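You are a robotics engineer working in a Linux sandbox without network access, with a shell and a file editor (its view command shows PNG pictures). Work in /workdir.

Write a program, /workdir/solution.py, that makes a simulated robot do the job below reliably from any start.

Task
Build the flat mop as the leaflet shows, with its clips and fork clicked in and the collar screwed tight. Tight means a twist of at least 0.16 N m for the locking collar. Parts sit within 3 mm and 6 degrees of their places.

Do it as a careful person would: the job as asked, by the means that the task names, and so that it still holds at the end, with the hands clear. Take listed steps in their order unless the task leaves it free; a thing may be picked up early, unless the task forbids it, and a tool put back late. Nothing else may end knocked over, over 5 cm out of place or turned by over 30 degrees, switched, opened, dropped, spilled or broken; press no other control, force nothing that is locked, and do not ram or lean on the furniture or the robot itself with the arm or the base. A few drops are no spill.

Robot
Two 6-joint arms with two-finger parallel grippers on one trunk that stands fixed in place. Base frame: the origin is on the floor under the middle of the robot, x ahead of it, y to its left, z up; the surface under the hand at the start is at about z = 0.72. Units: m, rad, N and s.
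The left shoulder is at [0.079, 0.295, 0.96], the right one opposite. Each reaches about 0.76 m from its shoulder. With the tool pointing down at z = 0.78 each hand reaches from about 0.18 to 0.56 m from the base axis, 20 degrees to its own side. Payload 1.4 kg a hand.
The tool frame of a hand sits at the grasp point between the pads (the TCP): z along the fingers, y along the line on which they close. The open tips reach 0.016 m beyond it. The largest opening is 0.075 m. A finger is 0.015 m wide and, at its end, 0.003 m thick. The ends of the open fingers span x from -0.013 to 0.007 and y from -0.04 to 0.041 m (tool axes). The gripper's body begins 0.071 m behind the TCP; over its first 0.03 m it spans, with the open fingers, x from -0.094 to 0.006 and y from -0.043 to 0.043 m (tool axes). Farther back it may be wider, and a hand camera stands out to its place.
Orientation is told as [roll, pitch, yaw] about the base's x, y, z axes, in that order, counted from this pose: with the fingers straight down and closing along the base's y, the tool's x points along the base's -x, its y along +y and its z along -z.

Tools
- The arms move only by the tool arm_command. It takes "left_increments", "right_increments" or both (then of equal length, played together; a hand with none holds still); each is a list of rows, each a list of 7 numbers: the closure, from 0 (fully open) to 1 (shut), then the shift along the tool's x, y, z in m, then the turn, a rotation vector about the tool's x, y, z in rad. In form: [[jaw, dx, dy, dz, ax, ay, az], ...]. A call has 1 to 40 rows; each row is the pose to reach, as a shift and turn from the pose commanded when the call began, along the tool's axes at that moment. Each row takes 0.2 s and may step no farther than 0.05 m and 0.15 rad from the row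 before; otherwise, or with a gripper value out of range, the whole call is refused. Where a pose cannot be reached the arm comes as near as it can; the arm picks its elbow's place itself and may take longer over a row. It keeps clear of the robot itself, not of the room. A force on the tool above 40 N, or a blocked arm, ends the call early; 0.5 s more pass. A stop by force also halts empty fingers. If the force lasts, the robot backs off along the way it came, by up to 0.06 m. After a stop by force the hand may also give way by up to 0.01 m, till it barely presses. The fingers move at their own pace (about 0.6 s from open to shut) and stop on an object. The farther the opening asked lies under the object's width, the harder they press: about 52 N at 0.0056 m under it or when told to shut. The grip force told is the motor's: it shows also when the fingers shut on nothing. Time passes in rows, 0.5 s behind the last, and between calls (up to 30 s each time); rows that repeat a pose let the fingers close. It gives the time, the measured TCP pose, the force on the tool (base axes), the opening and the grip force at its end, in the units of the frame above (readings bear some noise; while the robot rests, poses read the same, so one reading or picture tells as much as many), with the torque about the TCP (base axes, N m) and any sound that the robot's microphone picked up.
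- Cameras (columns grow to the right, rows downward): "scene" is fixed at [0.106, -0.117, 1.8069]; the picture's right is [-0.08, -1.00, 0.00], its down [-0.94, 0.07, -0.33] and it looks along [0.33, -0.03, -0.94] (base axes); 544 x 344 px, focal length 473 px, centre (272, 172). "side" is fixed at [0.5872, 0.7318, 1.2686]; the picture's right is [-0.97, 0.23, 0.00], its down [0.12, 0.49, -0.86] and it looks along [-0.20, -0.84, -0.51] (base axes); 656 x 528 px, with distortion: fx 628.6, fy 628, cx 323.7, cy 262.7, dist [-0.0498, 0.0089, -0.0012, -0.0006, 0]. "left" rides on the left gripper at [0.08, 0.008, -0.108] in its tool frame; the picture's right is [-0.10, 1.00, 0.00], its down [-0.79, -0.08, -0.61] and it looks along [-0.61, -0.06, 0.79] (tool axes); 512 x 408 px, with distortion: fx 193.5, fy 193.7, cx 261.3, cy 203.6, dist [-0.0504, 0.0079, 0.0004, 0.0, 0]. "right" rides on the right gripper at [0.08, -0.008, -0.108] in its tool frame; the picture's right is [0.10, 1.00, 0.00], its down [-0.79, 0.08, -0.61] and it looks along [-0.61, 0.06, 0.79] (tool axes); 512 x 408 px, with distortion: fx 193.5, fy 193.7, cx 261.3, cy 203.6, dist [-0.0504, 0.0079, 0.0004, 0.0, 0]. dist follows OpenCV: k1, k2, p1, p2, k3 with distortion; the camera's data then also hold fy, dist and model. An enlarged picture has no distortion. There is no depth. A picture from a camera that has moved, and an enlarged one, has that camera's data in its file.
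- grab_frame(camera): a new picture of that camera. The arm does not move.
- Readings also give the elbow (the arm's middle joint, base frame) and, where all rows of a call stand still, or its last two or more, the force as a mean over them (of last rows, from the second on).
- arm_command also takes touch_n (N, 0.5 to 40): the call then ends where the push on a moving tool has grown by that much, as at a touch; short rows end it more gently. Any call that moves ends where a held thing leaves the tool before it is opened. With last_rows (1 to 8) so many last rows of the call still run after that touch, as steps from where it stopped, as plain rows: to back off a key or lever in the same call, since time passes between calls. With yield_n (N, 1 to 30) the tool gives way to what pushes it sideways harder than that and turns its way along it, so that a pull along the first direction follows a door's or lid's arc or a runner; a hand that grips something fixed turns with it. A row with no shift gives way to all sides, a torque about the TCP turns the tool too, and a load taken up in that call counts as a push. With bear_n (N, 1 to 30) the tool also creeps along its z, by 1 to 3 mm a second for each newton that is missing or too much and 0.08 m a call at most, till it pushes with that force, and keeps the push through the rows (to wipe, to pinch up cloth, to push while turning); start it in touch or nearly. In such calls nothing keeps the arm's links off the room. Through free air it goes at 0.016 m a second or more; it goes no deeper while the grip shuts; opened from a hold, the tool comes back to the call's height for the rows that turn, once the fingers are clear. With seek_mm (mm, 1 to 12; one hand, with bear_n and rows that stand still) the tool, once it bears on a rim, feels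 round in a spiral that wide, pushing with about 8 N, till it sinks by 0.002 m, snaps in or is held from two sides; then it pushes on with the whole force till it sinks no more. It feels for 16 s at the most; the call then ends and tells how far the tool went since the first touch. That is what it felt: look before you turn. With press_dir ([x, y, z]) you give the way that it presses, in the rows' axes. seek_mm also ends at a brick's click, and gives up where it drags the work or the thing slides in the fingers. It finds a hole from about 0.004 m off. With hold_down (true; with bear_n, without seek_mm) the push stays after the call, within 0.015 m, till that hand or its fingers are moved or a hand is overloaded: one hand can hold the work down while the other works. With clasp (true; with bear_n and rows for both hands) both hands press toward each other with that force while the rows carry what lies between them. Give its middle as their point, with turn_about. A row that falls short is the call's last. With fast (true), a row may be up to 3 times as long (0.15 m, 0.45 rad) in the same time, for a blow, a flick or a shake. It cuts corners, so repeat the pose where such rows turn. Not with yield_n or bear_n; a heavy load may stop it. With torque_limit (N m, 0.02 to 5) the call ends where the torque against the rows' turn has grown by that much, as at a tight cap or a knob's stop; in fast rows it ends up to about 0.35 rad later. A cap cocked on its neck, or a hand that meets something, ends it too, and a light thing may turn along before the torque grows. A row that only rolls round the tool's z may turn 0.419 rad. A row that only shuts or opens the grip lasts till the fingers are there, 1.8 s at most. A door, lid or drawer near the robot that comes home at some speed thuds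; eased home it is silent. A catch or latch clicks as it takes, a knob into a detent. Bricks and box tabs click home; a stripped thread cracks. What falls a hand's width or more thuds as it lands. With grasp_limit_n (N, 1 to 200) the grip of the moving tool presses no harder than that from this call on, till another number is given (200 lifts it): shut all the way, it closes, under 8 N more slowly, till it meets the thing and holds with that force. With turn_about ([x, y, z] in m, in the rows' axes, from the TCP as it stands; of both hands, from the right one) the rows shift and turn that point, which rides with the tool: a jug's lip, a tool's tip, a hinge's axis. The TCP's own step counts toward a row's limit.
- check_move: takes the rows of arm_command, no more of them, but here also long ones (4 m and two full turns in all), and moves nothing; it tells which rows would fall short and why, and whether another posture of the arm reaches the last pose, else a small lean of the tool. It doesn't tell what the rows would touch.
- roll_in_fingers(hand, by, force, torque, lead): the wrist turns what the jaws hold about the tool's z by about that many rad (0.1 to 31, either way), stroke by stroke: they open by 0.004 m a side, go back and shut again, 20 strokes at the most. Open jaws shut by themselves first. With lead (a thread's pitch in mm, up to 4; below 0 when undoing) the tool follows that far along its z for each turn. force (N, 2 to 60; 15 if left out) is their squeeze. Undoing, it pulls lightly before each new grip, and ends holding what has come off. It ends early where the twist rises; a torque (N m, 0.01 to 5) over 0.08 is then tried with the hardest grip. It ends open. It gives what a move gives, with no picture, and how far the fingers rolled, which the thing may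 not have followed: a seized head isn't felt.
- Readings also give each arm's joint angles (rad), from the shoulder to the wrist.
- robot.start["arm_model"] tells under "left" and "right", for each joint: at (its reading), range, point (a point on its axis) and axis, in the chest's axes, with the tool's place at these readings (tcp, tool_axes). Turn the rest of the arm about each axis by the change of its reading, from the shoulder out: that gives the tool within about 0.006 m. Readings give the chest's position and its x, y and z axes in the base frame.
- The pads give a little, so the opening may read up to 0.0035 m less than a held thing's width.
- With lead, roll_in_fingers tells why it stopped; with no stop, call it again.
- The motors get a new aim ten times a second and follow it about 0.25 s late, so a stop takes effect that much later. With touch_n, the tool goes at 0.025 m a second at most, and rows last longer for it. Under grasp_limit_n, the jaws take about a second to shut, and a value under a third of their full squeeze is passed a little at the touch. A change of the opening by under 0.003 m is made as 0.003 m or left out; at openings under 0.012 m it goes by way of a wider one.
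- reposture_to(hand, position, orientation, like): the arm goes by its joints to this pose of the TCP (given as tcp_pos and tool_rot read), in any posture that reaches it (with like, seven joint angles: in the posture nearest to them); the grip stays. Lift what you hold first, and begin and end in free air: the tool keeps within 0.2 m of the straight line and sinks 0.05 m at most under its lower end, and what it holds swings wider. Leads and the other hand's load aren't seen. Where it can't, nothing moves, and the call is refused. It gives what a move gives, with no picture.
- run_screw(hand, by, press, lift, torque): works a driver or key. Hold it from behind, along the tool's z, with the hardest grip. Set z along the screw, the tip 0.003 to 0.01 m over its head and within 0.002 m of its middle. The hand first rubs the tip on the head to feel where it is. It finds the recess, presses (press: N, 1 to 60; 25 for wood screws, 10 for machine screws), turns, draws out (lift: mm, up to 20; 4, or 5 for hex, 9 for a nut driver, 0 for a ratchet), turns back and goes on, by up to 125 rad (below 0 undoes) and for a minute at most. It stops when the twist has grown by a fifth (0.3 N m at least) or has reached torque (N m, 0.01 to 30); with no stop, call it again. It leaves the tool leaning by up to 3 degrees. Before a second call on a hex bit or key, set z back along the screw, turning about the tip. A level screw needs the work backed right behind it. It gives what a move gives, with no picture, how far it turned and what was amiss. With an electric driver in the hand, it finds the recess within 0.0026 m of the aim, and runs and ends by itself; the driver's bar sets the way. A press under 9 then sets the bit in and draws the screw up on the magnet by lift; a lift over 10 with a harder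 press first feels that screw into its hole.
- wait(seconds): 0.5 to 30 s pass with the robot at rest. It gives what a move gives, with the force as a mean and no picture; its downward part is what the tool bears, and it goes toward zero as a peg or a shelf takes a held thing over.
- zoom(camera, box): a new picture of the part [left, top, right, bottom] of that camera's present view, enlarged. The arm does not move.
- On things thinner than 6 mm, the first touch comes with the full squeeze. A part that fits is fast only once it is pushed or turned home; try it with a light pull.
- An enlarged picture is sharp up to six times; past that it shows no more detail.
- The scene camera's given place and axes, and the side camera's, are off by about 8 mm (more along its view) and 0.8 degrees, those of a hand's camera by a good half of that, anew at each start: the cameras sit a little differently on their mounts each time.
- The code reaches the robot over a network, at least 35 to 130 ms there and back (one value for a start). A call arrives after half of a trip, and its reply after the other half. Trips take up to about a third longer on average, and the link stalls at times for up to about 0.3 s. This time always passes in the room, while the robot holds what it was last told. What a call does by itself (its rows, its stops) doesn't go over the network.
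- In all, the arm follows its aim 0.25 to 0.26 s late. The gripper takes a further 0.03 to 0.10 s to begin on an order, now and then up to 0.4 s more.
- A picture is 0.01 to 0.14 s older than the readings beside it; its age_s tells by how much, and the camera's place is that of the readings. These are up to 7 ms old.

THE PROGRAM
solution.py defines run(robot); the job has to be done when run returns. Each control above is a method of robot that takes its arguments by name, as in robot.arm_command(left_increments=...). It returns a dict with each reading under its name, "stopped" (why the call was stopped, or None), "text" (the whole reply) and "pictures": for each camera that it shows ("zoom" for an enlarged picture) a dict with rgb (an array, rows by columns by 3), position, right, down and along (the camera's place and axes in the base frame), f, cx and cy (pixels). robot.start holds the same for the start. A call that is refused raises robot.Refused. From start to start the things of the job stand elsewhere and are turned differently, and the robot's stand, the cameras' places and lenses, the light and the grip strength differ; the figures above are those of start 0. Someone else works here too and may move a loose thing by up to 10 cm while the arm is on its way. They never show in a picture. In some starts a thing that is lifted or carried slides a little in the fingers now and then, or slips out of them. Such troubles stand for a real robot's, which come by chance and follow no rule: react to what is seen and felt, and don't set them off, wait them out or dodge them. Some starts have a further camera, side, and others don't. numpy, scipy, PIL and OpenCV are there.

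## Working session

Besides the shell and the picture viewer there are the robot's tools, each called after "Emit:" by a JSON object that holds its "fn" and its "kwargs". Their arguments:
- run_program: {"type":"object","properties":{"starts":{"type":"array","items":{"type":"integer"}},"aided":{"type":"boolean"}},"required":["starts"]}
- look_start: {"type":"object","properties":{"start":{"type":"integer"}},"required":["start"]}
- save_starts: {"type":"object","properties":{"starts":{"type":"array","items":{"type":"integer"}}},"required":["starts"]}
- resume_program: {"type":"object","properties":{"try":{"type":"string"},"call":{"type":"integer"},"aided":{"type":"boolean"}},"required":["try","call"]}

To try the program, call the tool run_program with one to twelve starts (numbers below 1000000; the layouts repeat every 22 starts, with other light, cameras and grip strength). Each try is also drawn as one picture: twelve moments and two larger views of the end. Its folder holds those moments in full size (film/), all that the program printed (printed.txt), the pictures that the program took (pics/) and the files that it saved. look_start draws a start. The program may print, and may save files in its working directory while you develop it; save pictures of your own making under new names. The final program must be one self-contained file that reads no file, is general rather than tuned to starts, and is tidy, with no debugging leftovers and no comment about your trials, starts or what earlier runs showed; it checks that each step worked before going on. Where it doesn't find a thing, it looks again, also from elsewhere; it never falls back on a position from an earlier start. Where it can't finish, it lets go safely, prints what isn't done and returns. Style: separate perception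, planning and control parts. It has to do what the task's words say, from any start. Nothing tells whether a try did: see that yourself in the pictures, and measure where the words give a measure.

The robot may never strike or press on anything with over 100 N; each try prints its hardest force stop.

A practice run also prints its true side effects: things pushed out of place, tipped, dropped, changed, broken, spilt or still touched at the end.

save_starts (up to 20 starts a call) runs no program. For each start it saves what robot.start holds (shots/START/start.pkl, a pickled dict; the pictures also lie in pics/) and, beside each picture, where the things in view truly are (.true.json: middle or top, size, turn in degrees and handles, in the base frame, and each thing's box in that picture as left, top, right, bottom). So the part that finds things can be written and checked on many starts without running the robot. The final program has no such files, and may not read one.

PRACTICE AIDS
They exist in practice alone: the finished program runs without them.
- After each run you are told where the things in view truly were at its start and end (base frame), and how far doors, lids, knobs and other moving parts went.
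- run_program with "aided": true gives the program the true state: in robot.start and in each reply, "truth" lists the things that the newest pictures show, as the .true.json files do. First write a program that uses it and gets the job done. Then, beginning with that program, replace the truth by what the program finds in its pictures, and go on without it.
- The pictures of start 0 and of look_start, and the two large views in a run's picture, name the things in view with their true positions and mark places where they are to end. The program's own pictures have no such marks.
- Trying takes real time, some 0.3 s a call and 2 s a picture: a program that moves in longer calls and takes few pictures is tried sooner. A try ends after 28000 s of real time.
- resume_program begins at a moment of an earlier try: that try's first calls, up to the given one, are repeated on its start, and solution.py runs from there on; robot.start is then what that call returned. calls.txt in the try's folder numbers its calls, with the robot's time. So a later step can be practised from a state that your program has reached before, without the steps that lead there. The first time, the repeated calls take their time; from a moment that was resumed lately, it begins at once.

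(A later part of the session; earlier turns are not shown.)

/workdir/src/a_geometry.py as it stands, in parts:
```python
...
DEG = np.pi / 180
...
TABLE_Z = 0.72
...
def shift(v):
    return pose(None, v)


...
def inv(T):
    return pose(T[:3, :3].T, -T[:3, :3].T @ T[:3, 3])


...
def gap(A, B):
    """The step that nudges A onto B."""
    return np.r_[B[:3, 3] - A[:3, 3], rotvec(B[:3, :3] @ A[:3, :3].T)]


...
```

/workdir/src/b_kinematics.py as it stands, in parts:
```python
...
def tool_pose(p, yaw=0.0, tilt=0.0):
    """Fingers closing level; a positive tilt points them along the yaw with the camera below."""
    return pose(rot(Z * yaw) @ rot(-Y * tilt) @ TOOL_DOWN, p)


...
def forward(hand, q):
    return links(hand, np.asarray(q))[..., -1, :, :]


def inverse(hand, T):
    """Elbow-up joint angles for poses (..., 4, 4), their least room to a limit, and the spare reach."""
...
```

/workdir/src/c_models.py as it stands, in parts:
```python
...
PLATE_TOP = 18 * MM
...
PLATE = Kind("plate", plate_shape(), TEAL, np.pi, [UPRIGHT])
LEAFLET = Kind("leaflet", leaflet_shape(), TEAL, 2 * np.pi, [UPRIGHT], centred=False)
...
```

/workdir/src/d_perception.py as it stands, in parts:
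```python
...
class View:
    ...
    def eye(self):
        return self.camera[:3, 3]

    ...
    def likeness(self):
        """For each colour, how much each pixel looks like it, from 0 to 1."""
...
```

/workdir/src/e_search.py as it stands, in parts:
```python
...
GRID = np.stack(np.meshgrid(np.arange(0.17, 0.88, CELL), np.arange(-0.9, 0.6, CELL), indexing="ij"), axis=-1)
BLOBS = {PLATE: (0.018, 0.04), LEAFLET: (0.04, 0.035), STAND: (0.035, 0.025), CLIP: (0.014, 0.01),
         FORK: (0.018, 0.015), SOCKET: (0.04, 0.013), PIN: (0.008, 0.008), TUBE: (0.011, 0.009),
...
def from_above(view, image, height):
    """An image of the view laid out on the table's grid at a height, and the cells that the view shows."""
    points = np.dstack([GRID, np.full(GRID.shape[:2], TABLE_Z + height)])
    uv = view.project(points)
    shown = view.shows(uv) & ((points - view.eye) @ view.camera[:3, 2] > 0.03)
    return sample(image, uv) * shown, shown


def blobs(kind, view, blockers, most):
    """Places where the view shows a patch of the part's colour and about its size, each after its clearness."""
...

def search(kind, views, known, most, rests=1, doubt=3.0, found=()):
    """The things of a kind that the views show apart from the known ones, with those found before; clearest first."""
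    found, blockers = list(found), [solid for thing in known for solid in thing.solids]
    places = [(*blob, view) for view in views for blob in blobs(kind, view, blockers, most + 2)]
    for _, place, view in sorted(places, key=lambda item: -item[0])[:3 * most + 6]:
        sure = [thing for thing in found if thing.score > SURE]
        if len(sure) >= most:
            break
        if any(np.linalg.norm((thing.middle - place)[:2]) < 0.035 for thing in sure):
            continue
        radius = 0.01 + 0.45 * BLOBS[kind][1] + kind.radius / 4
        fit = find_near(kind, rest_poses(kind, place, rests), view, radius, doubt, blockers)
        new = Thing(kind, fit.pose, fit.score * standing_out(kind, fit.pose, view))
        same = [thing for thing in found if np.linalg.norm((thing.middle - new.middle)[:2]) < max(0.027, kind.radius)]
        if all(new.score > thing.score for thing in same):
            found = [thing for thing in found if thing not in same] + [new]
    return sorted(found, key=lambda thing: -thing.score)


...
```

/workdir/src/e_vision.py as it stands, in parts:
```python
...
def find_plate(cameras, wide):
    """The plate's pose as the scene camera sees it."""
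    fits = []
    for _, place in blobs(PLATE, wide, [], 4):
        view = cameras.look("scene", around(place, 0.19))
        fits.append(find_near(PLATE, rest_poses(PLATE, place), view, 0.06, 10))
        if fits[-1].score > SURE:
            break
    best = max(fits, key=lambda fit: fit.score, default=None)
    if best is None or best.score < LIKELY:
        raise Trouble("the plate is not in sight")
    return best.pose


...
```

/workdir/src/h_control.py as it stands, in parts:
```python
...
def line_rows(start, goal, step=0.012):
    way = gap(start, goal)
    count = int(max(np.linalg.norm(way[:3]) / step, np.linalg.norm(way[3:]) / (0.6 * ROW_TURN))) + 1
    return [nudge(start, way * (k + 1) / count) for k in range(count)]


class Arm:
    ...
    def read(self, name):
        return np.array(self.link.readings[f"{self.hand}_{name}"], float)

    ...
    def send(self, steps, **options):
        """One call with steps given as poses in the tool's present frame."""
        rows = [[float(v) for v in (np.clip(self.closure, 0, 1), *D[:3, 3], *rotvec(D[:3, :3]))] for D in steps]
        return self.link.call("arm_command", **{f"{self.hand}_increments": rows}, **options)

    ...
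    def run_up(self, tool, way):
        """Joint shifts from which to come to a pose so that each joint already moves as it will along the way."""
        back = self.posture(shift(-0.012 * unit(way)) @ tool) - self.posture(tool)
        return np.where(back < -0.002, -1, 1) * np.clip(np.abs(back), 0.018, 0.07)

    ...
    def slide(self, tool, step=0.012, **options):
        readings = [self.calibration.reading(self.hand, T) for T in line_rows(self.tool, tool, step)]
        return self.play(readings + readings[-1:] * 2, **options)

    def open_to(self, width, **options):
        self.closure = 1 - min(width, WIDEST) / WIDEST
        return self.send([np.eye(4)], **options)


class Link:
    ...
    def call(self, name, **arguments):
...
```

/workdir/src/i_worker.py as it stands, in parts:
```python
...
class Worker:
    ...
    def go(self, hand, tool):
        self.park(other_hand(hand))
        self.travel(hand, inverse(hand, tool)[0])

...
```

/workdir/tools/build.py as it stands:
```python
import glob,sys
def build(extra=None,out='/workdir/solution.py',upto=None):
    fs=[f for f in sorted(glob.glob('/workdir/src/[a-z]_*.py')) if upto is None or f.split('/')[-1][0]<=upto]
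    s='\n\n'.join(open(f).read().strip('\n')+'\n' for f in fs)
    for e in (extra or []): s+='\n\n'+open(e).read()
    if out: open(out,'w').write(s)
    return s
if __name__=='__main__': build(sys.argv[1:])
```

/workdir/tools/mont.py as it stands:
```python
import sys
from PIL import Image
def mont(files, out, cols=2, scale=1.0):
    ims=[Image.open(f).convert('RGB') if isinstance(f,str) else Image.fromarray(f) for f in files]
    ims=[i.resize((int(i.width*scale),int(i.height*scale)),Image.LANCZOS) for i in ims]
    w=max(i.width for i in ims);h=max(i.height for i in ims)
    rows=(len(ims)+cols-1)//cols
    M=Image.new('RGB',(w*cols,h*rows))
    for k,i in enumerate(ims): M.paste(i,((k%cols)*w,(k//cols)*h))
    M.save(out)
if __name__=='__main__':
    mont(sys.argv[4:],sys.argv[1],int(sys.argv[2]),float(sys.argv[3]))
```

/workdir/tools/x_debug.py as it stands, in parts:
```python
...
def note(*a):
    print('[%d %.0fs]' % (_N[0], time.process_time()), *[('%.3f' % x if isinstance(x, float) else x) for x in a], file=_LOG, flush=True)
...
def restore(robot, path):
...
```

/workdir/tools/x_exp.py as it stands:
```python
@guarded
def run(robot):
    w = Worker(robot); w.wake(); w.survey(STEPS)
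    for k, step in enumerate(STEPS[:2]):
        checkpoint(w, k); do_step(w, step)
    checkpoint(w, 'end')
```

Emit:
{"fn": "run_program", "kwargs": {"starts": [0], "aided": true}}

```text
start 0: the program ran to its end; ended at 8 s after 9 calls; force stops 0; side effects: none; picture: runs/011_start0/film.png
truly, at the start (base frame, m): mop plate middle [0.462, -0.093, 0.729], turned -89.0 degrees; handle socket middle [0.645, -0.103, 0.759], turned 95.0 degrees; pivot pin middle [0.448, 0.175, 0.728], turned 70.0 degrees; handle tube middle [0.508, -0.328, 0.834], turned -101.0 degrees; cloth clip middle [0.404, 0.083, 0.73], turned 164.0 degrees; cloth clip middle [0.634, -0.046, 0.73], turned 58.0 degrees; cloth clip middle [0.571, 0.071, 0.73], turned -161.0 degrees; cloth clip middle [0.392, 0.264, 0.73], turned -153.0 degrees; swivel fork middle [0.547, 0.167, 0.736], turned -36.0 degrees; locking collar middle [0.511, -0.432, 0.733], turned 143.0 degrees; brown card box lid flap middle [0.533, 0.325, 0.721], turned to 0.0 degrees (shut 90.0, open 0.0); brown card box right lid wing middle [0.432, 0.421, 0.721], turned to 0.0 degrees (shut 90.0, open 0.0); handle stand middle [0.508, -0.328, 0.745], turned -101.0 degrees; brown card box lid middle [0.533, 0.424, 0.721], turned to 0.0 degrees (shut 90.0, open 0.0); brown card box right back ear middle [0.422, 0.528, 0.721], turned to 0.0 degrees (shut 90.0, open 0.0); brown card box left lid wing middle [0.634, 0.421, 0.721], turned to 0.0 degrees (shut 90.0, open 0.0)
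truly, at the end (base frame, m): mop plate middle [0.462, -0.093, 0.729], turned -89.0 degrees; handle socket middle [0.645, -0.103, 0.759], turned 95.0 degrees; pivot pin middle [0.448, 0.175, 0.728], turned 70.0 degrees; handle tube middle [0.508, -0.328, 0.834], turned -101.0 degrees; cloth clip middle [0.404, 0.083, 0.73], turned 164.0 degrees; cloth clip middle [0.634, -0.046, 0.73], turned 58.0 degrees; cloth clip middle [0.571, 0.071, 0.73], turned -161.0 degrees; cloth clip middle [0.392, 0.264, 0.73], turned -153.0 degrees; swivel fork middle [0.547, 0.167, 0.736], turned -36.0 degrees; locking collar middle [0.511, -0.432, 0.733], turned 143.0 degrees; brown card box right lid wing middle [0.432, 0.421, 0.721], turned to 0.0 degrees (shut 90.0, open 0.0); handle stand middle [0.508, -0.328, 0.745], turned -101.0 degrees; brown card box lid flap middle [0.533, 0.325, 0.721], turned to 0.0 degrees (shut 90.0, open 0.0)
truly, parts that move: brown card box lid flap turns from 90 (shut) to 0 (open) degrees: 0 at the start, 0 to 0 on the way, 0 at the end; brown card box right lid wing turns from 90 (shut) to 0 (open) degrees: 0 at the start, 0 to 0 on the way, 0 at the end; brown card box lid turns from 90 (shut) to 0 (open) degrees: 0 at the start, 0 to 0 on the way, 0 at the end; brown card box right back ear turns from 90 (shut) to 0 (open) degrees: 0 at the start, 0 to 0 on the way, 0 at the end; brown card box left lid wing turns from 90 (shut) to 0 (open) degrees: 0 at the start, 0 to 0 on the way, 0 at the end
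ended: Trouble('the plate is not in sight')
```

```bash
cd /workdir && cat runs/011_start0/log.txt; ls runs/011_start0 runs/011_start0/pics; python tools/mont.py view/a.png 3 0.8 runs/011_start0/fit*.jpg runs/011_start0/pics/00[5-9]_zoom.png
```

```text
[9 2s]   plate 0.40 0.82 n356 
[9 2s] Traceback (most recent call last):
  File "solution.py", line 1899, in run
    try: f(robot)
         ~^^^^^^^
  File "solution.py", line 1908, in run
    w = Worker(robot); w.wake(); w.survey(STEPS)
                       ~~~~~~^^
  File "solution.py", line 1641, in wake
    world.calibration.loosen_plate(0, find_plate(cameras, wide))
                                      ~~~~~~~~~~^^^^^^^^^^^^^^^
  File "solution.py", line 1852, in outer
    try: return inner(*a, **k)
                ~~~~~^^^^^^^^^
  File "solution.py", line 1133, in find_plate
    raise Trouble("the plate is not in sight")
<run_path>.Trouble: the plate is not in sight

[9 2s] END
runs/011_start0:
calls.txt
film
film.png
fit_009_plate.jpg
log.txt
pics
printed.txt
solution.py

runs/011_start0/pics:
000_left.json
000_left.png
000_right.json
000_right.png
000_scene.json
000_scene.png
000_side.json
000_side.png
004_zoom.json
004_zoom.png
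005_zoom.json
005_zoom.png
006_zoom.json
006_zoom.png
007_zoom.json
007_zoom.png
008_zoom.json
008_zoom.png
009_zoom.json
009_zoom.png
010_zoom.json
010_zoom.png
```

View /workdir/view/a.png

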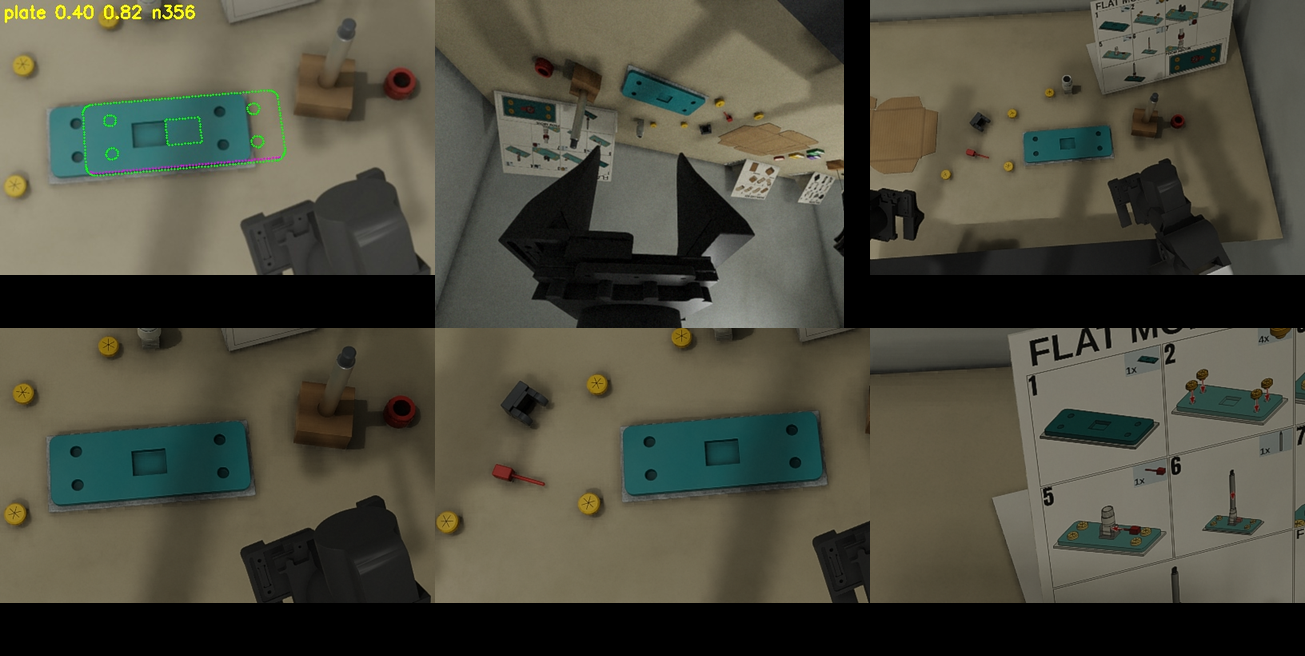

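```bash
cd /workdir && python - <<'E'
p='src/e_search.py'; s=open(p).read()
s=s.replace('''def search(kind''','''def teal_patches(view):
    """The middles of the largest patches of the plate's colour."""
    like = cv2.GaussianBlur(from_above(view, view.likeness[TEAL], PLATE_TOP)[0], (0, 0), 2)
    outlines = cv2.findContours((like > 0.4).astype(np.uint8), cv2.RETR_EXTERNAL, cv2.CHAIN_APPROX_SIMPLE)[0]
    middles = [cv2.minAreaRect(outline)[0] for outline in sorted(outlines, key=cv2.contourArea, reverse=True)[:3]]
    return [np.r_[GRID[int(row), int(column)], TABLE_Z + PLATE_TOP] for column, row in middles]


def search(kind''')
s=s.replace('BLOBS = {PLATE: (0.018, 0.04), LEAFLET','BLOBS = {LEAFLET')
open(p,'w').write(s)
p='src/e_vision.py'; s=open(p).read()
s=s.replace('for _, place in blobs(PLATE, wide, [], 4):','for place in teal_patches(wide):')
open(p,'w').write(s)
E
python tools/build.py tools/x_debug.py tools/x_exp.py
```

```text
(no output)
```

Emit:
{"fn": "run_program", "kwargs": {"starts": [0], "aided": true}}

```text
start 0: the program ran to its end; ended at 156 s after 109 calls; force stops 0; side effects: fm plate is still touched; picture: runs/012_start0/film.png
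truly, at the start (base frame, m): mop plate middle [0.462, -0.093, 0.729], turned -89.0 degrees; handle socket middle [0.645, -0.103, 0.759], turned 95.0 degrees; pivot pin middle [0.448, 0.175, 0.728], turned 70.0 degrees; handle tube middle [0.508, -0.328, 0.834], turned -101.0 degrees; cloth clip middle [0.404, 0.083, 0.73], turned 164.0 degrees; cloth clip middle [0.634, -0.046, 0.73], turned 58.0 degrees; cloth clip middle [0.571, 0.071, 0.73], turned -161.0 degrees; cloth clip middle [0.392, 0.264, 0.73], turned -153.0 degrees; swivel fork middle [0.547, 0.167, 0.736], turned -36.0 degrees; locking collar middle [0.511, -0.432, 0.733], turned 143.0 degrees; brown card box lid flap middle [0.533, 0.325, 0.721], turned to 0.0 degrees (shut 90.0, open 0.0); brown card box right lid wing middle [0.432, 0.421, 0.721], turned to 0.0 degrees (shut 90.0, open 0.0); handle stand middle [0.508, -0.328, 0.745], turned -101.0 degrees; brown card box lid middle [0.533, 0.424, 0.721], turned to 0.0 degrees (shut 90.0, open 0.0); brown card box right back ear middle [0.422, 0.528, 0.721], turned to 0.0 degrees (shut 90.0, open 0.0); brown card box left lid wing middle [0.634, 0.421, 0.721], turned to 0.0 degrees (shut 90.0, open 0.0)
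truly, at the end (base frame, m): mop plate middle [0.461, -0.094, 0.729], turned -89.0 degrees; handle socket middle [0.645, -0.103, 0.759], turned 95.0 degrees; pivot pin middle [0.448, 0.175, 0.728], turned 70.0 degrees; handle tube middle [0.508, -0.328, 0.834], turned -101.0 degrees; cloth clip middle [0.482, 0.002, 0.74], turned -39.0 degrees; cloth clip middle [0.634, -0.046, 0.73], turned 58.0 degrees; cloth clip middle [0.571, 0.071, 0.73], turned -161.0 degrees; cloth clip middle [0.436, 0.0, 0.739], turned -97.0 degrees; swivel fork middle [0.547, 0.167, 0.736], turned -36.0 degrees; locking collar middle [0.511, -0.432, 0.733], turned 143.0 degrees; brown card box lid flap middle [0.533, 0.325, 0.721], turned to 0.0 degrees (shut 90.0, open 0.0); handle stand middle [0.508, -0.328, 0.745], turned -101.0 degrees; brown card box right lid wing middle [0.432, 0.421, 0.721], turned to 0.0 degrees (shut 90.0, open 0.0); brown card box lid middle [0.533, 0.424, 0.721], turned to 0.0 degrees (shut 90.0, open 0.0); brown card box left lid wing middle [0.634, 0.421, 0.721], turned to 0.0 degrees (shut 90.0, open 0.0)
truly, parts that move: brown card box lid flap turns from 90 (shut) to 0 (open) degrees: 0 at the start, 0 to 0 on the way, 0 at the end; brown card box right lid wing turns from 90 (shut) to 0 (open) degrees: 0 at the start, 0 to 0 on the way, 0 at the end; brown card box lid turns from 90 (shut) to 0 (open) degrees: 0 at the start, 0 to 0 on the way, 0 at the end; brown card box right back ear turns from 90 (shut) to 0 (open) degrees: 0 at the start, 0 to 0 on the way, 0 at the end; brown card box left lid wing turns from 90 (shut) to 0 (open) degrees: 0 at the start, 0 to 0 on the way, 0 at the end; brown card box back wall turns from 90 (shut) to 0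 (open) degrees: -0 at the start, -0 to -0 on the way, -0 at the end
```

```bash
cd /workdir && cut -c1-330 runs/012_start0/log.txt
```

```text
[6 1s]   plate 0.97 0.98 n356 
[7 1s]   fingertips 0.98 0.44 n126 
[8 1s]   fingertips 0.99 0.73 n124 
[9 2s]   plate 1.00 0.97 n378 err [-4.1 -7.   0. ] true [0.462, -0.093, 0.729] yaw -89.0 tilt 0 yaw 89.9
[10 2s]   plate 0.97 0.96 n360 err [ 4.4 -1.7  0. ] true [0.462, -0.093, 0.729] yaw -89.0 tilt 0 yaw 90.9
[18 4s]   plate 0.92 0.98 n319 err [ 2.7 -2.8  0. ] true [0.462, -0.093, 0.729] yaw -89.0 tilt 0 yaw 90.7
[20 4s]   plate 0.99 0.99 n356 err [ 2.1 -2.9  0. ] true [0.462, -0.093, 0.729] yaw -89.0 tilt 0 yaw 90.8
[22 4s]   plate 0.85 0.97 n319 err [ 2.3 -2.6  0. ] true [0.462, -0.093, 0.729] yaw -89.0 tilt 0 yaw 90.9
[24 4s]   plate 1.00 0.97 n358 err [ 2.3 -2.7  0. ] true [0.462, -0.093, 0.729] yaw -89.0 tilt 0 yaw 90.9
[27 4s]   plate 0.96 0.98 n358 err [ 3.3 -0.1  0. ] true [0.462, -0.093, 0.729] yaw -89.0 tilt 0 yaw 91.2
[30 5s]   plate 1.00 0.99 n279 err [ 3.  -0.5  0. ] true [0.462, -0.093, 0.729] yaw -89.0 tilt 0 yaw 91.1
[32 5s]   plate 0.97 0.98 n349 err [ 3.3 -0.5  0. ] true [0.462, -0.093, 0.729] yaw -89.0 tilt 0 yaw 91.2
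[34 5s]   plate 0.98 0.99 n355 err [ 3.4 -0.5  0. ] true [0.462, -0.093, 0.729] yaw -89.0 tilt 0 yaw 91.2
[37 5s]   plate 0.97 0.98 n356 
[38 6s]   plate 1.00 0.97 n360 err [ 4.4 -2.   0. ] true [0.462, -0.093, 0.729] yaw -89.0 tilt 0 yaw 91.0
[44 8s]   found tube 1.000 [ 0.51 -0.33  0.83] err [ 3.9 -2.5 -1.6] true [0.508, -0.328, 0.834] yaw -101.0 tilt 0
[44 8s]   found clip 0.706 [0.41 0.08 0.73] err [ 6.1 -1.  -0.9] true [0.404, 0.083, 0.73] yaw 164.0 tilt 0
[44 8s]   found clip 0.525 [ 0.64 -0.05  0.73] err [ 5.9 -2.  -0.8] true [0.634, -0.046, 0.73] yaw 58.0 tilt 0
[44 8s]   found clip 0.523 [0.58 0.07 0.73] err [ 6.4 -1.2 -0.8] true [0.571, 0.071, 0.73] yaw -161.0 tilt 0
[44 8s]   found clip 0.401 [0.4  0.26 0.73] err [ 7.6 -0.9 -0.9] true [0.392, 0.264, 0.73] yaw -153.0 tilt 0
[44 8s]   found collar 0.790 [ 0.52 -0.43  0.73] err [ 4.4 -2.8 -1.6] true [0.511, -0.432, 0.733] yaw 143.0 tilt 0
[44 8s]   found pin 0.833 [0.45 0.17 0.73] err [ 6.2 -1.7  0.1] true [0.448, 0.175, 0.728] yaw 70.0 tilt 0
[44 8s]   found fork 0.788 [0.55 0.16 0.74] err [ 6.3 -2.3 -0.3] true [0.547, 0.167, 0.736] yaw -36.0 tilt 90
[44 8s]   found socket 0.662 [ 0.65 -0.11  0.76] err [ 5.7 -2.9 -2.6] true [0.645, -0.103, 0.759] yaw 95.0 tilt 0
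[44 8s]   found stand 0.884 [ 0.51 -0.33  0.74] err [ 4.6 -2.3 -1.6] true [0.508, -0.328, 0.745] yaw -101.0 tilt 0
[44 8s]   found leaflet 0.734 [ 0.76 -0.4   0.85] 
[44 8s]   wall -0.678
[44 8s] CHECKPOINT 0
[44 9s] plan l0,l0 cost 0.303 at [0.4  0.26 0.75]
[45 9s]   cmd left 1 {} F [0.7 0.7 0.8] T [ 0.02 -0.02 -0.03] w 48.0 | left joints allow a turn about the tool's z of: [2.443, -2.443]
[48 9s]   thing 0.96 0.97 n79 clip err [2.4 2.4 1.2] true [0.392, 0.264, 0.73] yaw -153.0 tilt 0 yaw 2.2
[48 10s] plan l0,l0 cost 0.303 at [0.39 0.27 0.75]
[49 10s]   cmd left 1 {} F [-0.2  0.4  0.2] T [-0.04  0.02 -0.03] w 48.0 | left joints allow a turn about the tool's z of: [2.269, -1.92]
[52 10s]   thing 0.92 0.97 n79 clip err [2.2 2.2 1.3] true [0.392, 0.264, 0.73] yaw -153.0 tilt 0 yaw 0.6
[55 10s]   cmd left 7 {'touch_n': 10} F [-0.8  0.1  1.4] T [ 0.   -0.03 -0.03] w 48.0 | left joints allow a turn about the tool's z of: [2.269, -1.92]
[56 10s]   cmd left 1 {} F [1.3 0.5 1.4] T [0.03 0.03 0.02] w 26.5 | left joints allow a turn about the tool's z of: [2.269, -1.92]
[58 10s]   load 0.87 0.84 n58 [-1.69 -0.11  1.76  0.01  0.02  0.  ]
[58 11s] plan l0 cost 0.227 at [ 0.44 -0.    0.76]
[61 11s]   load 0.65 0.90 n57 [-0.06 -0.01  0.12  0.07 -0.11  0.  ]
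[62 11s]   plate 0.95 0.97 n184 err [ 3.3 -1.   0. ] true [0.462, -0.093, 0.729] yaw -89.0 tilt 0 yaw 91.2
[62 11s] line 0 [-0.12 -4.45  9.37] [ 0.89 -0.04 -0.  ]
[64 11s]   load 0.67 0.91 n57 [ 0.02 -0.03 -0.04  0.2  -0.04  0.  ]
[65 11s]   plate 0.85 0.99 n162 err [ 3.2 -0.9  0. ] true [0.462, -0.093, 0.729] yaw -89.0 tilt 0 yaw 91.2
[65 11s] line 1 [-0.89 -0.06 -1.5 ] [-0.31 -0.01  0.  ]
[67 11s]   load 0.70 0.91 n58 [-0.06  0.01  0.11  0.02 -0.   -0.  ]
[68 11s]   plate 0.85 0.99 n174 err [ 3.2 -0.9  0. ] true [0.462, -0.093, 0.729] yaw -89.0 tilt 0 yaw 91.3
[68 11s] line 2 [ 1.43 -0.74  0.79] [0.34 0.26 0.  ]
[70 12s]   load 0.69 0.90 n58 [ 0.11 -0.01 -0.22  0.19  0.11 -0.  ]
[71 12s]   plate 0.83 0.98 n163 err [ 3.2 -0.9  0. ] true [0.462, -0.093, 0.729] yaw -89.0 tilt 0 yaw 91.3
[71 12s] line 3 [-1.19  0.57 -0.78] [ 0.13 -0.05  0.  ]
[73 12s]   load 0.71 0.90 n58 [-0.18  0.    0.34 -0.08 -0.14 -0.  ]
[74 12s]   plate 0.86 0.97 n168 err [ 3.2 -0.9  0. ] true [0.462, -0.093, 0.729] yaw -89.0 tilt 0 yaw 91.3
[74 12s] line 4 [ 0.12 -0.41  1.22] [-0.25  0.19  0.  ]
[75 12s]   cmd left 8 {'touch_n': 10} F [-1.1  1.1  4.5] T [-0.01  0.06 -0.02] w 26.5 | left joints allow a turn about the tool's z of: [3.84, -0.349]
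[75 12s] in 6.222 [-0.86  0.52 -8.  ]
[76 12s]   cmd left 12 {'bear_n': 25, 'press_dir': array([ 0.01, -0.01,  1.  ])} F [-6.2  7.1 21.6] T [ 0.07 -0.3   0.09] w 26.5 | left joints allow a turn about the tool's z of: [3.84, -0.349] / heard: snap
[76 12s] pressed -4.441 [  0.11  -0.02 -18.66]
[77 12s]   cmd left 1 {} F [ 1.4 -1.1  0. ] T [0.05 0.02 0.  ] w 44.5 | left joints allow a turn about the tool's z of: [3.84, -0.349]
[79 12s]   plate 0.79 0.98 n185 err [ 3.6 -0.1  0. ] true [0.461, -0.094, 0.729] yaw -89.0 tilt 0 yaw 91.5
[79 12s] CHECKPOINT 1
[79 14s] plan l-7,l-7 cost 0.486 at [0.41 0.08 0.75]
[80 14s]   cmd left 1 {} F [ 2.5 -1.  -0.1] T [-0.01  0.   -0.02] w 48.5 | left joints allow a turn about the tool's z of: [3.84, -0.349]
[84 14s]   thing 0.94 0.97 n67 clip err [ 1.5  1.2 -0.6] true [0.404, 0.083, 0.73] yaw 164.0 tilt 0 yaw -1.9
[87 14s]   cmd left 8 {'touch_n': 10} F [0.1 0.1 0.7] T [0.02 0.02 0.07] w 48.5 | left joints allow a turn about the tool's z of: [1.396, -2.793]
[88 14s]   cmd left 1 {} F [ 0.4 -0.1  1.1] T [-0.03 -0.01  0.01] w 26.3 | left joints allow a turn about the tool's z of: [1.396, -2.793]
[90 14s]   load 0.81 0.94 n69 [ 1.74 -0.12 -0.96 -0.82 -0.24 -0.12]
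[90 14s] plan l-7 cost 0.440 at [0.49 0.01 0.76]
[94 15s]   load 0.60 0.92 n68 [-0.81 -0.11  2.08 -0.28  1.77 -0.06]
[95 15s]   plate 0.82 0.98 n217 err [ 3.7 -0.3  0. ] true [0.461, -0.094, 0.729] yaw -89.0 tilt 0 yaw 91.4
[95 15s] line 0 [ 0.2  -0.86  4.88] [ 2.1  -1.05  0.01]
[97 15s]   load 0.57 0.90 n69 [-0.3  -0.06  0.56 -0.09 -0.29 -0.03]
[98 15s]   plate 0.81 0.98 n210 err [ 3.8 -0.4  0. ] true [0.461, -0.094, 0.729] yaw -89.0 tilt 0 yaw 91.5
[98 15s] line 1 [ 0.78 -0.35 -1.59] [-0.61 -0.14 -0.  ]
[100 16s]   load 0.59 0.90 n68 [-0.14 -0.05  0.27 -0.01 -0.48 -0.02]
[101 16s]   plate 0.82 0.99 n204 err [ 3.7 -0.4  0. ] true [0.461, -0.094, 0.729] yaw -89.0 tilt 0 yaw 91.4
[101 16s] line 2 [ 0.33 -1.33 -2.24] [-0.16 -0.07 -0.  ]
[103 16s]   load 0.62 0.92 n69 [ 0.18  0.04 -0.35 -0.1   0.24 -0.01]
[104 16s]   plate 0.82 0.97 n207 err [ 3.7 -0.5  0. ] true [0.461, -0.094, 0.729] yaw -89.0 tilt 0 yaw 91.4
[104 16s] line 3 [-0.28  0.35  0.8 ] [0.42 0.06 0.  ]
[105 16s]   cmd left 8 {'touch_n': 10} F [-2.7  2.2  2.6] T [ 0.02 -0.01  0.  ] w 26.3 | left joints allow a turn about the tool's z of: [1.047, -0.175]
[105 16s] in 6.097 [ 0.13 -0.79 -7.7 ]
[106 16s]   cmd left 12 {'bear_n': 25, 'press_dir': array([-0.11,  0.02,  0.99])} F [-8.5  8.9 20.1] T [ 0.04 -0.05  0.05] w 26.3 | left joints allow a turn about the tool's z of: [1.047, -0.175]
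[106 16s] pressed 1.978 [  1.28   0.08 -11.82]
[107 16s]   cmd left 1 {} F [-5.4  7.  18.6] T [ 0.34  0.39 -0.05] w 44.6 | left joints allow a turn about the tool's z of: [1.047, -0.175]
[109 16s]   plate 0.70 0.99 n257 err [ 3.7 -0.6  0. ] true [0.461, -0.094, 0.729] yaw -89.0 tilt 0 yaw 91.4
[109 16s] CHECKPOINT end
[109 16s] END
```

```bash
cd /workdir/runs/012_start0 && ls fit* | tr '\n' ' '; python ../../tools/mont.py ../../view/a.png 4 0.75 fit_052* fit_058* fit_073* fit_074* fit_079* fit_103* fit_104* fit_109*
```

```text
fit_006_plate.jpg fit_007_fingertips.jpg fit_008_fingertips.jpg fit_009_plate.jpg fit_010_plate.jpg fit_018_plate.jpg fit_020_plate.jpg fit_022_plate.jpg fit_024_plate.jpg fit_027_plate.jpg fit_030_plate.jpg fit_032_plate.jpg fit_034_plate.jpg fit_037_plate.jpg fit_038_plate.jpg fit_048_thing.jpg fit_052_thing.jpg fit_058_load.jpg fit_061_load.jpg fit_062_plate.jpg fit_064_load.jpg fit_065_plate.jpg fit_067_load.jpg fit_068_plate.jpg fit_070_load.jpg fit_071_plate.jpg fit_073_load.jpg fit_074_plate.jpg fit_079_plate.jpg fit_084_thing.jpg fit_090_load.jpg fit_094_load.jpg fit_095_plate.jpg fit_097_load.jpg fit_098_plate.jpg fit_100_load.jpg fit_101_plate.jpg fit_103_load.jpg fit_104_plate.jpg fit_109_plate.jpg 
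```

View /workdir/view/a.png

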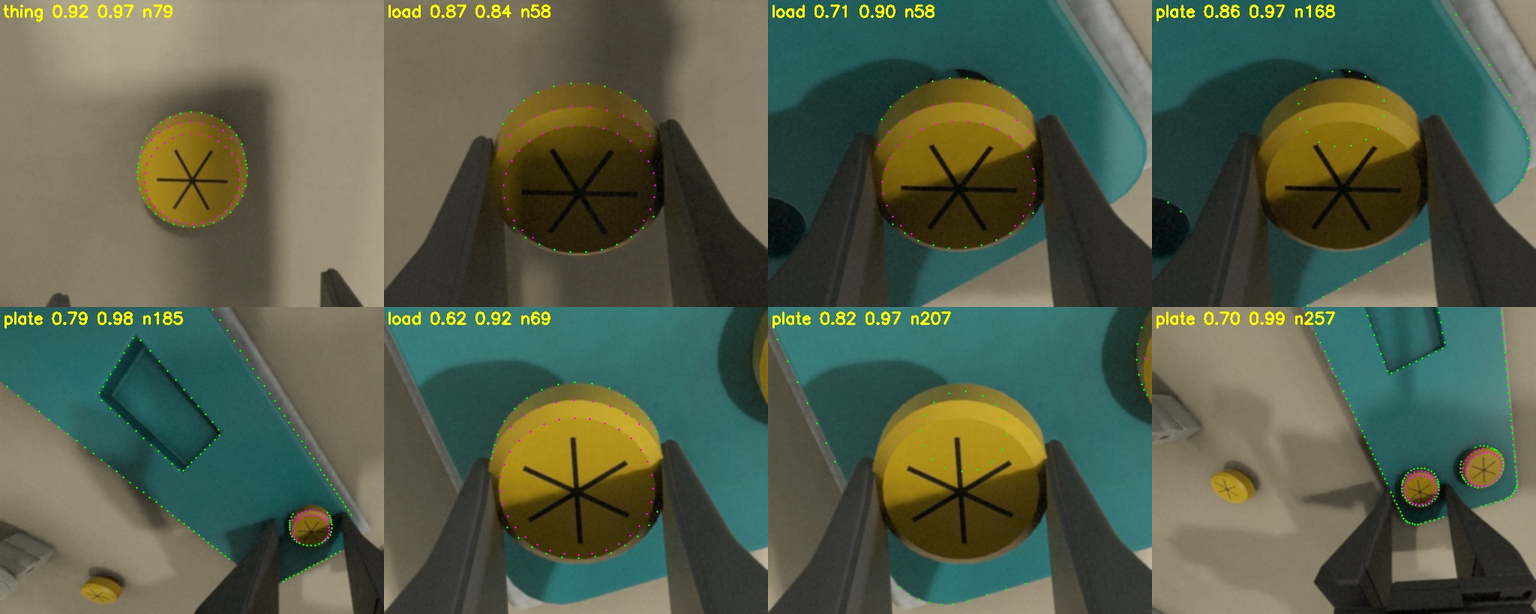

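View /workdir/runs/012_start0/film.png

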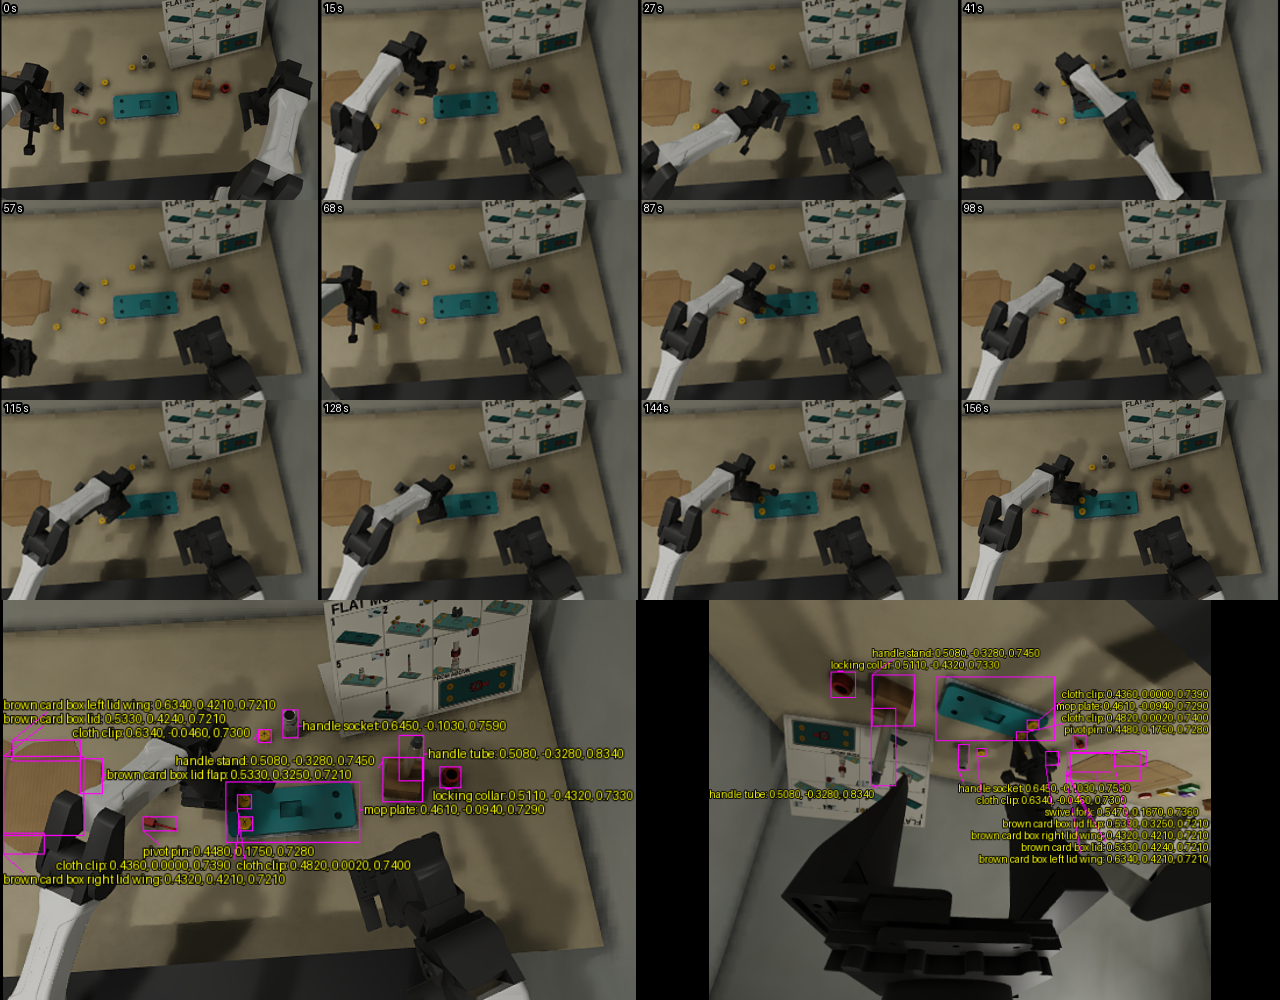

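```bash
cd /workdir && cat > tools/x_exp.py <<'E'
@guarded
def run(robot):
    w = restore(robot, '/workdir/runs/012_start0/ck_044.pkl'); rng = np.random.default_rng(0); data = []
    for hand, p, yaw, tilt in (('left', (0.36, 0.15, 0.80), -0.5, 0.0), ('right', (0.38, -0.25, 0.80), 0.3, 0.4)):
        arm = w.arms[hand]; T0 = tool_pose(p, yaw, tilt); w.go(hand, T0); arm.open_to(0)
        aim = [arm.reading]
        def play(poses, **o):
            steps = inv(aim[0]) @ np.array(poses); r = arm.send(steps, **o); aim[0] = poses[-1]; return r
        ru = arm.run_up(T0, -Z)
        for name, scale, n, hold in (('a', 1, 2, 2), ('b', 1, 6, 4), ('c', 2, 5, 2), ('d', 2, 10, 5)):
            E = []
            for k in range(6):
                q = inverse(hand, shift(rng.normal(size=3) * .001) @ T0)[0]; b = q + np.sign(ru) * np.maximum(abs(ru), 0.018 * scale)
                qs = list(np.linspace(inverse(hand, aim[0])[0], b, 3)[1:]) + [b, b] + list(np.linspace(b, q, n + 1)[1:]) + [q] * hold
                r = play(list(forward(hand, np.array(qs)))); E.append(np.r_[(inverse(hand, arm.reading)[0] - q) * 1000, gap(aim[0], arm.reading)[:3] * 1000])
            note(hand, name, np.sign(ru), np.mean(E, 0), 'sd', np.std(E, 0))
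        r = w.link.call('wait', seconds=3); note('after wait', np.r_[(inverse(hand, arm.reading)[0] - q) * 1000])
        base = aim[0]
        for d in (0.05, 0.06, 0.07, 0.08, 0.09, 0.10, 0.11, 0.09, 0.07, 0.05, 0):
            r = play(line_rows(aim[0], shift(-Z * d) @ base, 0.005) + [shift(-Z * d) @ base] * 4)
            data.append((hand, aim[0], arm.reading, arm.read('wrist_force'), arm.read('torque')))
            note(d, arm.read('wrist_force'), arm.read('torque'), gap(base, arm.reading)[:3] * 1000, gap(base, arm.reading)[3:] / DEG, r['stopped'])
        r = arm.slide(shift(-Z * 0.09) @ arm.tool, 0.005, touch_n=8); note(r['text'], gap(base, arm.reading)[:3] * 1000)
        r = arm.send([np.eye(4)] * 10, bear_n=15); note(r['text'][-300:], arm.read('wrist_force'), gap(base, arm.reading)[:3] * 1000)
        r = w.link.call('wait', seconds=1); note('wait', arm.read('wrist_force'), gap(base, arm.reading)[:3] * 1000)
        arm.slide(shift(Z * 0.12) @ arm.tool); note('up', gap(base, arm.reading)[:3] * 1000)
    pickle.dump(data, open('stiff.pkl', 'wb'))
E
python tools/build.py tools/x_debug.py tools/x_exp.py; sed -n 42,46p runs/012_start0/calls.txt
```

```text
42 53.0 s zoom
43 53.1 s zoom
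44 53.2 s zoom
45 57.5 s arm_command
46 60.3 s arm_command
```

Emit:
{"fn": "resume_program", "kwargs": {"try": "012_start0", "call": 44, "aided": true}}

```text
start 0: the program ran to its end; ended at 302 s after 85 calls; force stops 1, the hardest at 44 N; side effects: none; picture: runs/013_start0/film.png
truly, at the start (base frame, m): mop plate middle [0.462, -0.093, 0.729], turned -89.0 degrees; handle socket middle [0.645, -0.103, 0.759], turned 95.0 degrees; pivot pin middle [0.448, 0.175, 0.728], turned 70.0 degrees; handle tube middle [0.508, -0.328, 0.834], turned -101.0 degrees; cloth clip middle [0.404, 0.083, 0.73], turned 164.0 degrees; cloth clip middle [0.634, -0.046, 0.73], turned 58.0 degrees; cloth clip middle [0.571, 0.071, 0.73], turned -161.0 degrees; cloth clip middle [0.392, 0.264, 0.73], turned -153.0 degrees; swivel fork middle [0.547, 0.167, 0.736], turned -36.0 degrees; locking collar middle [0.511, -0.432, 0.733], turned 143.0 degrees; brown card box lid flap middle [0.533, 0.325, 0.721], turned to 0.0 degrees (shut 90.0, open 0.0); brown card box right lid wing middle [0.432, 0.421, 0.721], turned to 0.0 degrees (shut 90.0, open 0.0); handle stand middle [0.508, -0.328, 0.745], turned -101.0 degrees; brown card box lid middle [0.533, 0.424, 0.721], turned to 0.0 degrees (shut 90.0, open 0.0); brown card box right back ear middle [0.422, 0.528, 0.721], turned to 0.0 degrees (shut 90.0, open 0.0); brown card box left lid wing middle [0.634, 0.421, 0.721], turned to 0.0 degrees (shut 90.0, open 0.0)
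truly, at the end (base frame, m): mop plate middle [0.462, -0.093, 0.729], turned -89.0 degrees; handle socket middle [0.645, -0.103, 0.759], turned 95.0 degrees; pivot pin middle [0.448, 0.175, 0.728], turned 70.0 degrees; handle tube middle [0.508, -0.328, 0.834], turned -101.0 degrees; cloth clip middle [0.404, 0.083, 0.73], turned 164.0 degrees; cloth clip middle [0.634, -0.046, 0.73], turned 58.0 degrees; cloth clip middle [0.571, 0.071, 0.73], turned -161.0 degrees; cloth clip middle [0.392, 0.264, 0.73], turned -153.0 degrees; swivel fork middle [0.547, 0.167, 0.736], turned -36.0 degrees; locking collar middle [0.511, -0.432, 0.733], turned 143.0 degrees; handle stand middle [0.508, -0.328, 0.745], turned -101.0 degrees; leaflet middle [0.757, -0.397, 0.853], turned -78.0 degrees; brown card box right lid wing middle [0.432, 0.421, 0.721], turned to 0.0 degrees (shut 90.0, open 0.0); brown card box lid flap middle [0.533, 0.325, 0.721], turned to 0.0 degrees (shut 90.0, open 0.0)
truly, parts that move: brown card box lid flap turns from 90 (shut) to 0 (open) degrees: 0 at the start, 0 to 0 on the way, 0 at the end; brown card box right lid wing turns from 90 (shut) to 0 (open) degrees: 0 at the start, 0 to 0 on the way, 0 at the end; brown card box lid turns from 90 (shut) to 0 (open) degrees: 0 at the start, 0 to 0 on the way, 0 at the end; brown card box right back ear turns from 90 (shut) to 0 (open) degrees: 0 at the start, 0 to 0 on the way, 0 at the end; brown card box left lid wing turns from 90 (shut) to 0 (open) degrees: 0 at the start, 0 to 0 on the way, 0 at the end
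```

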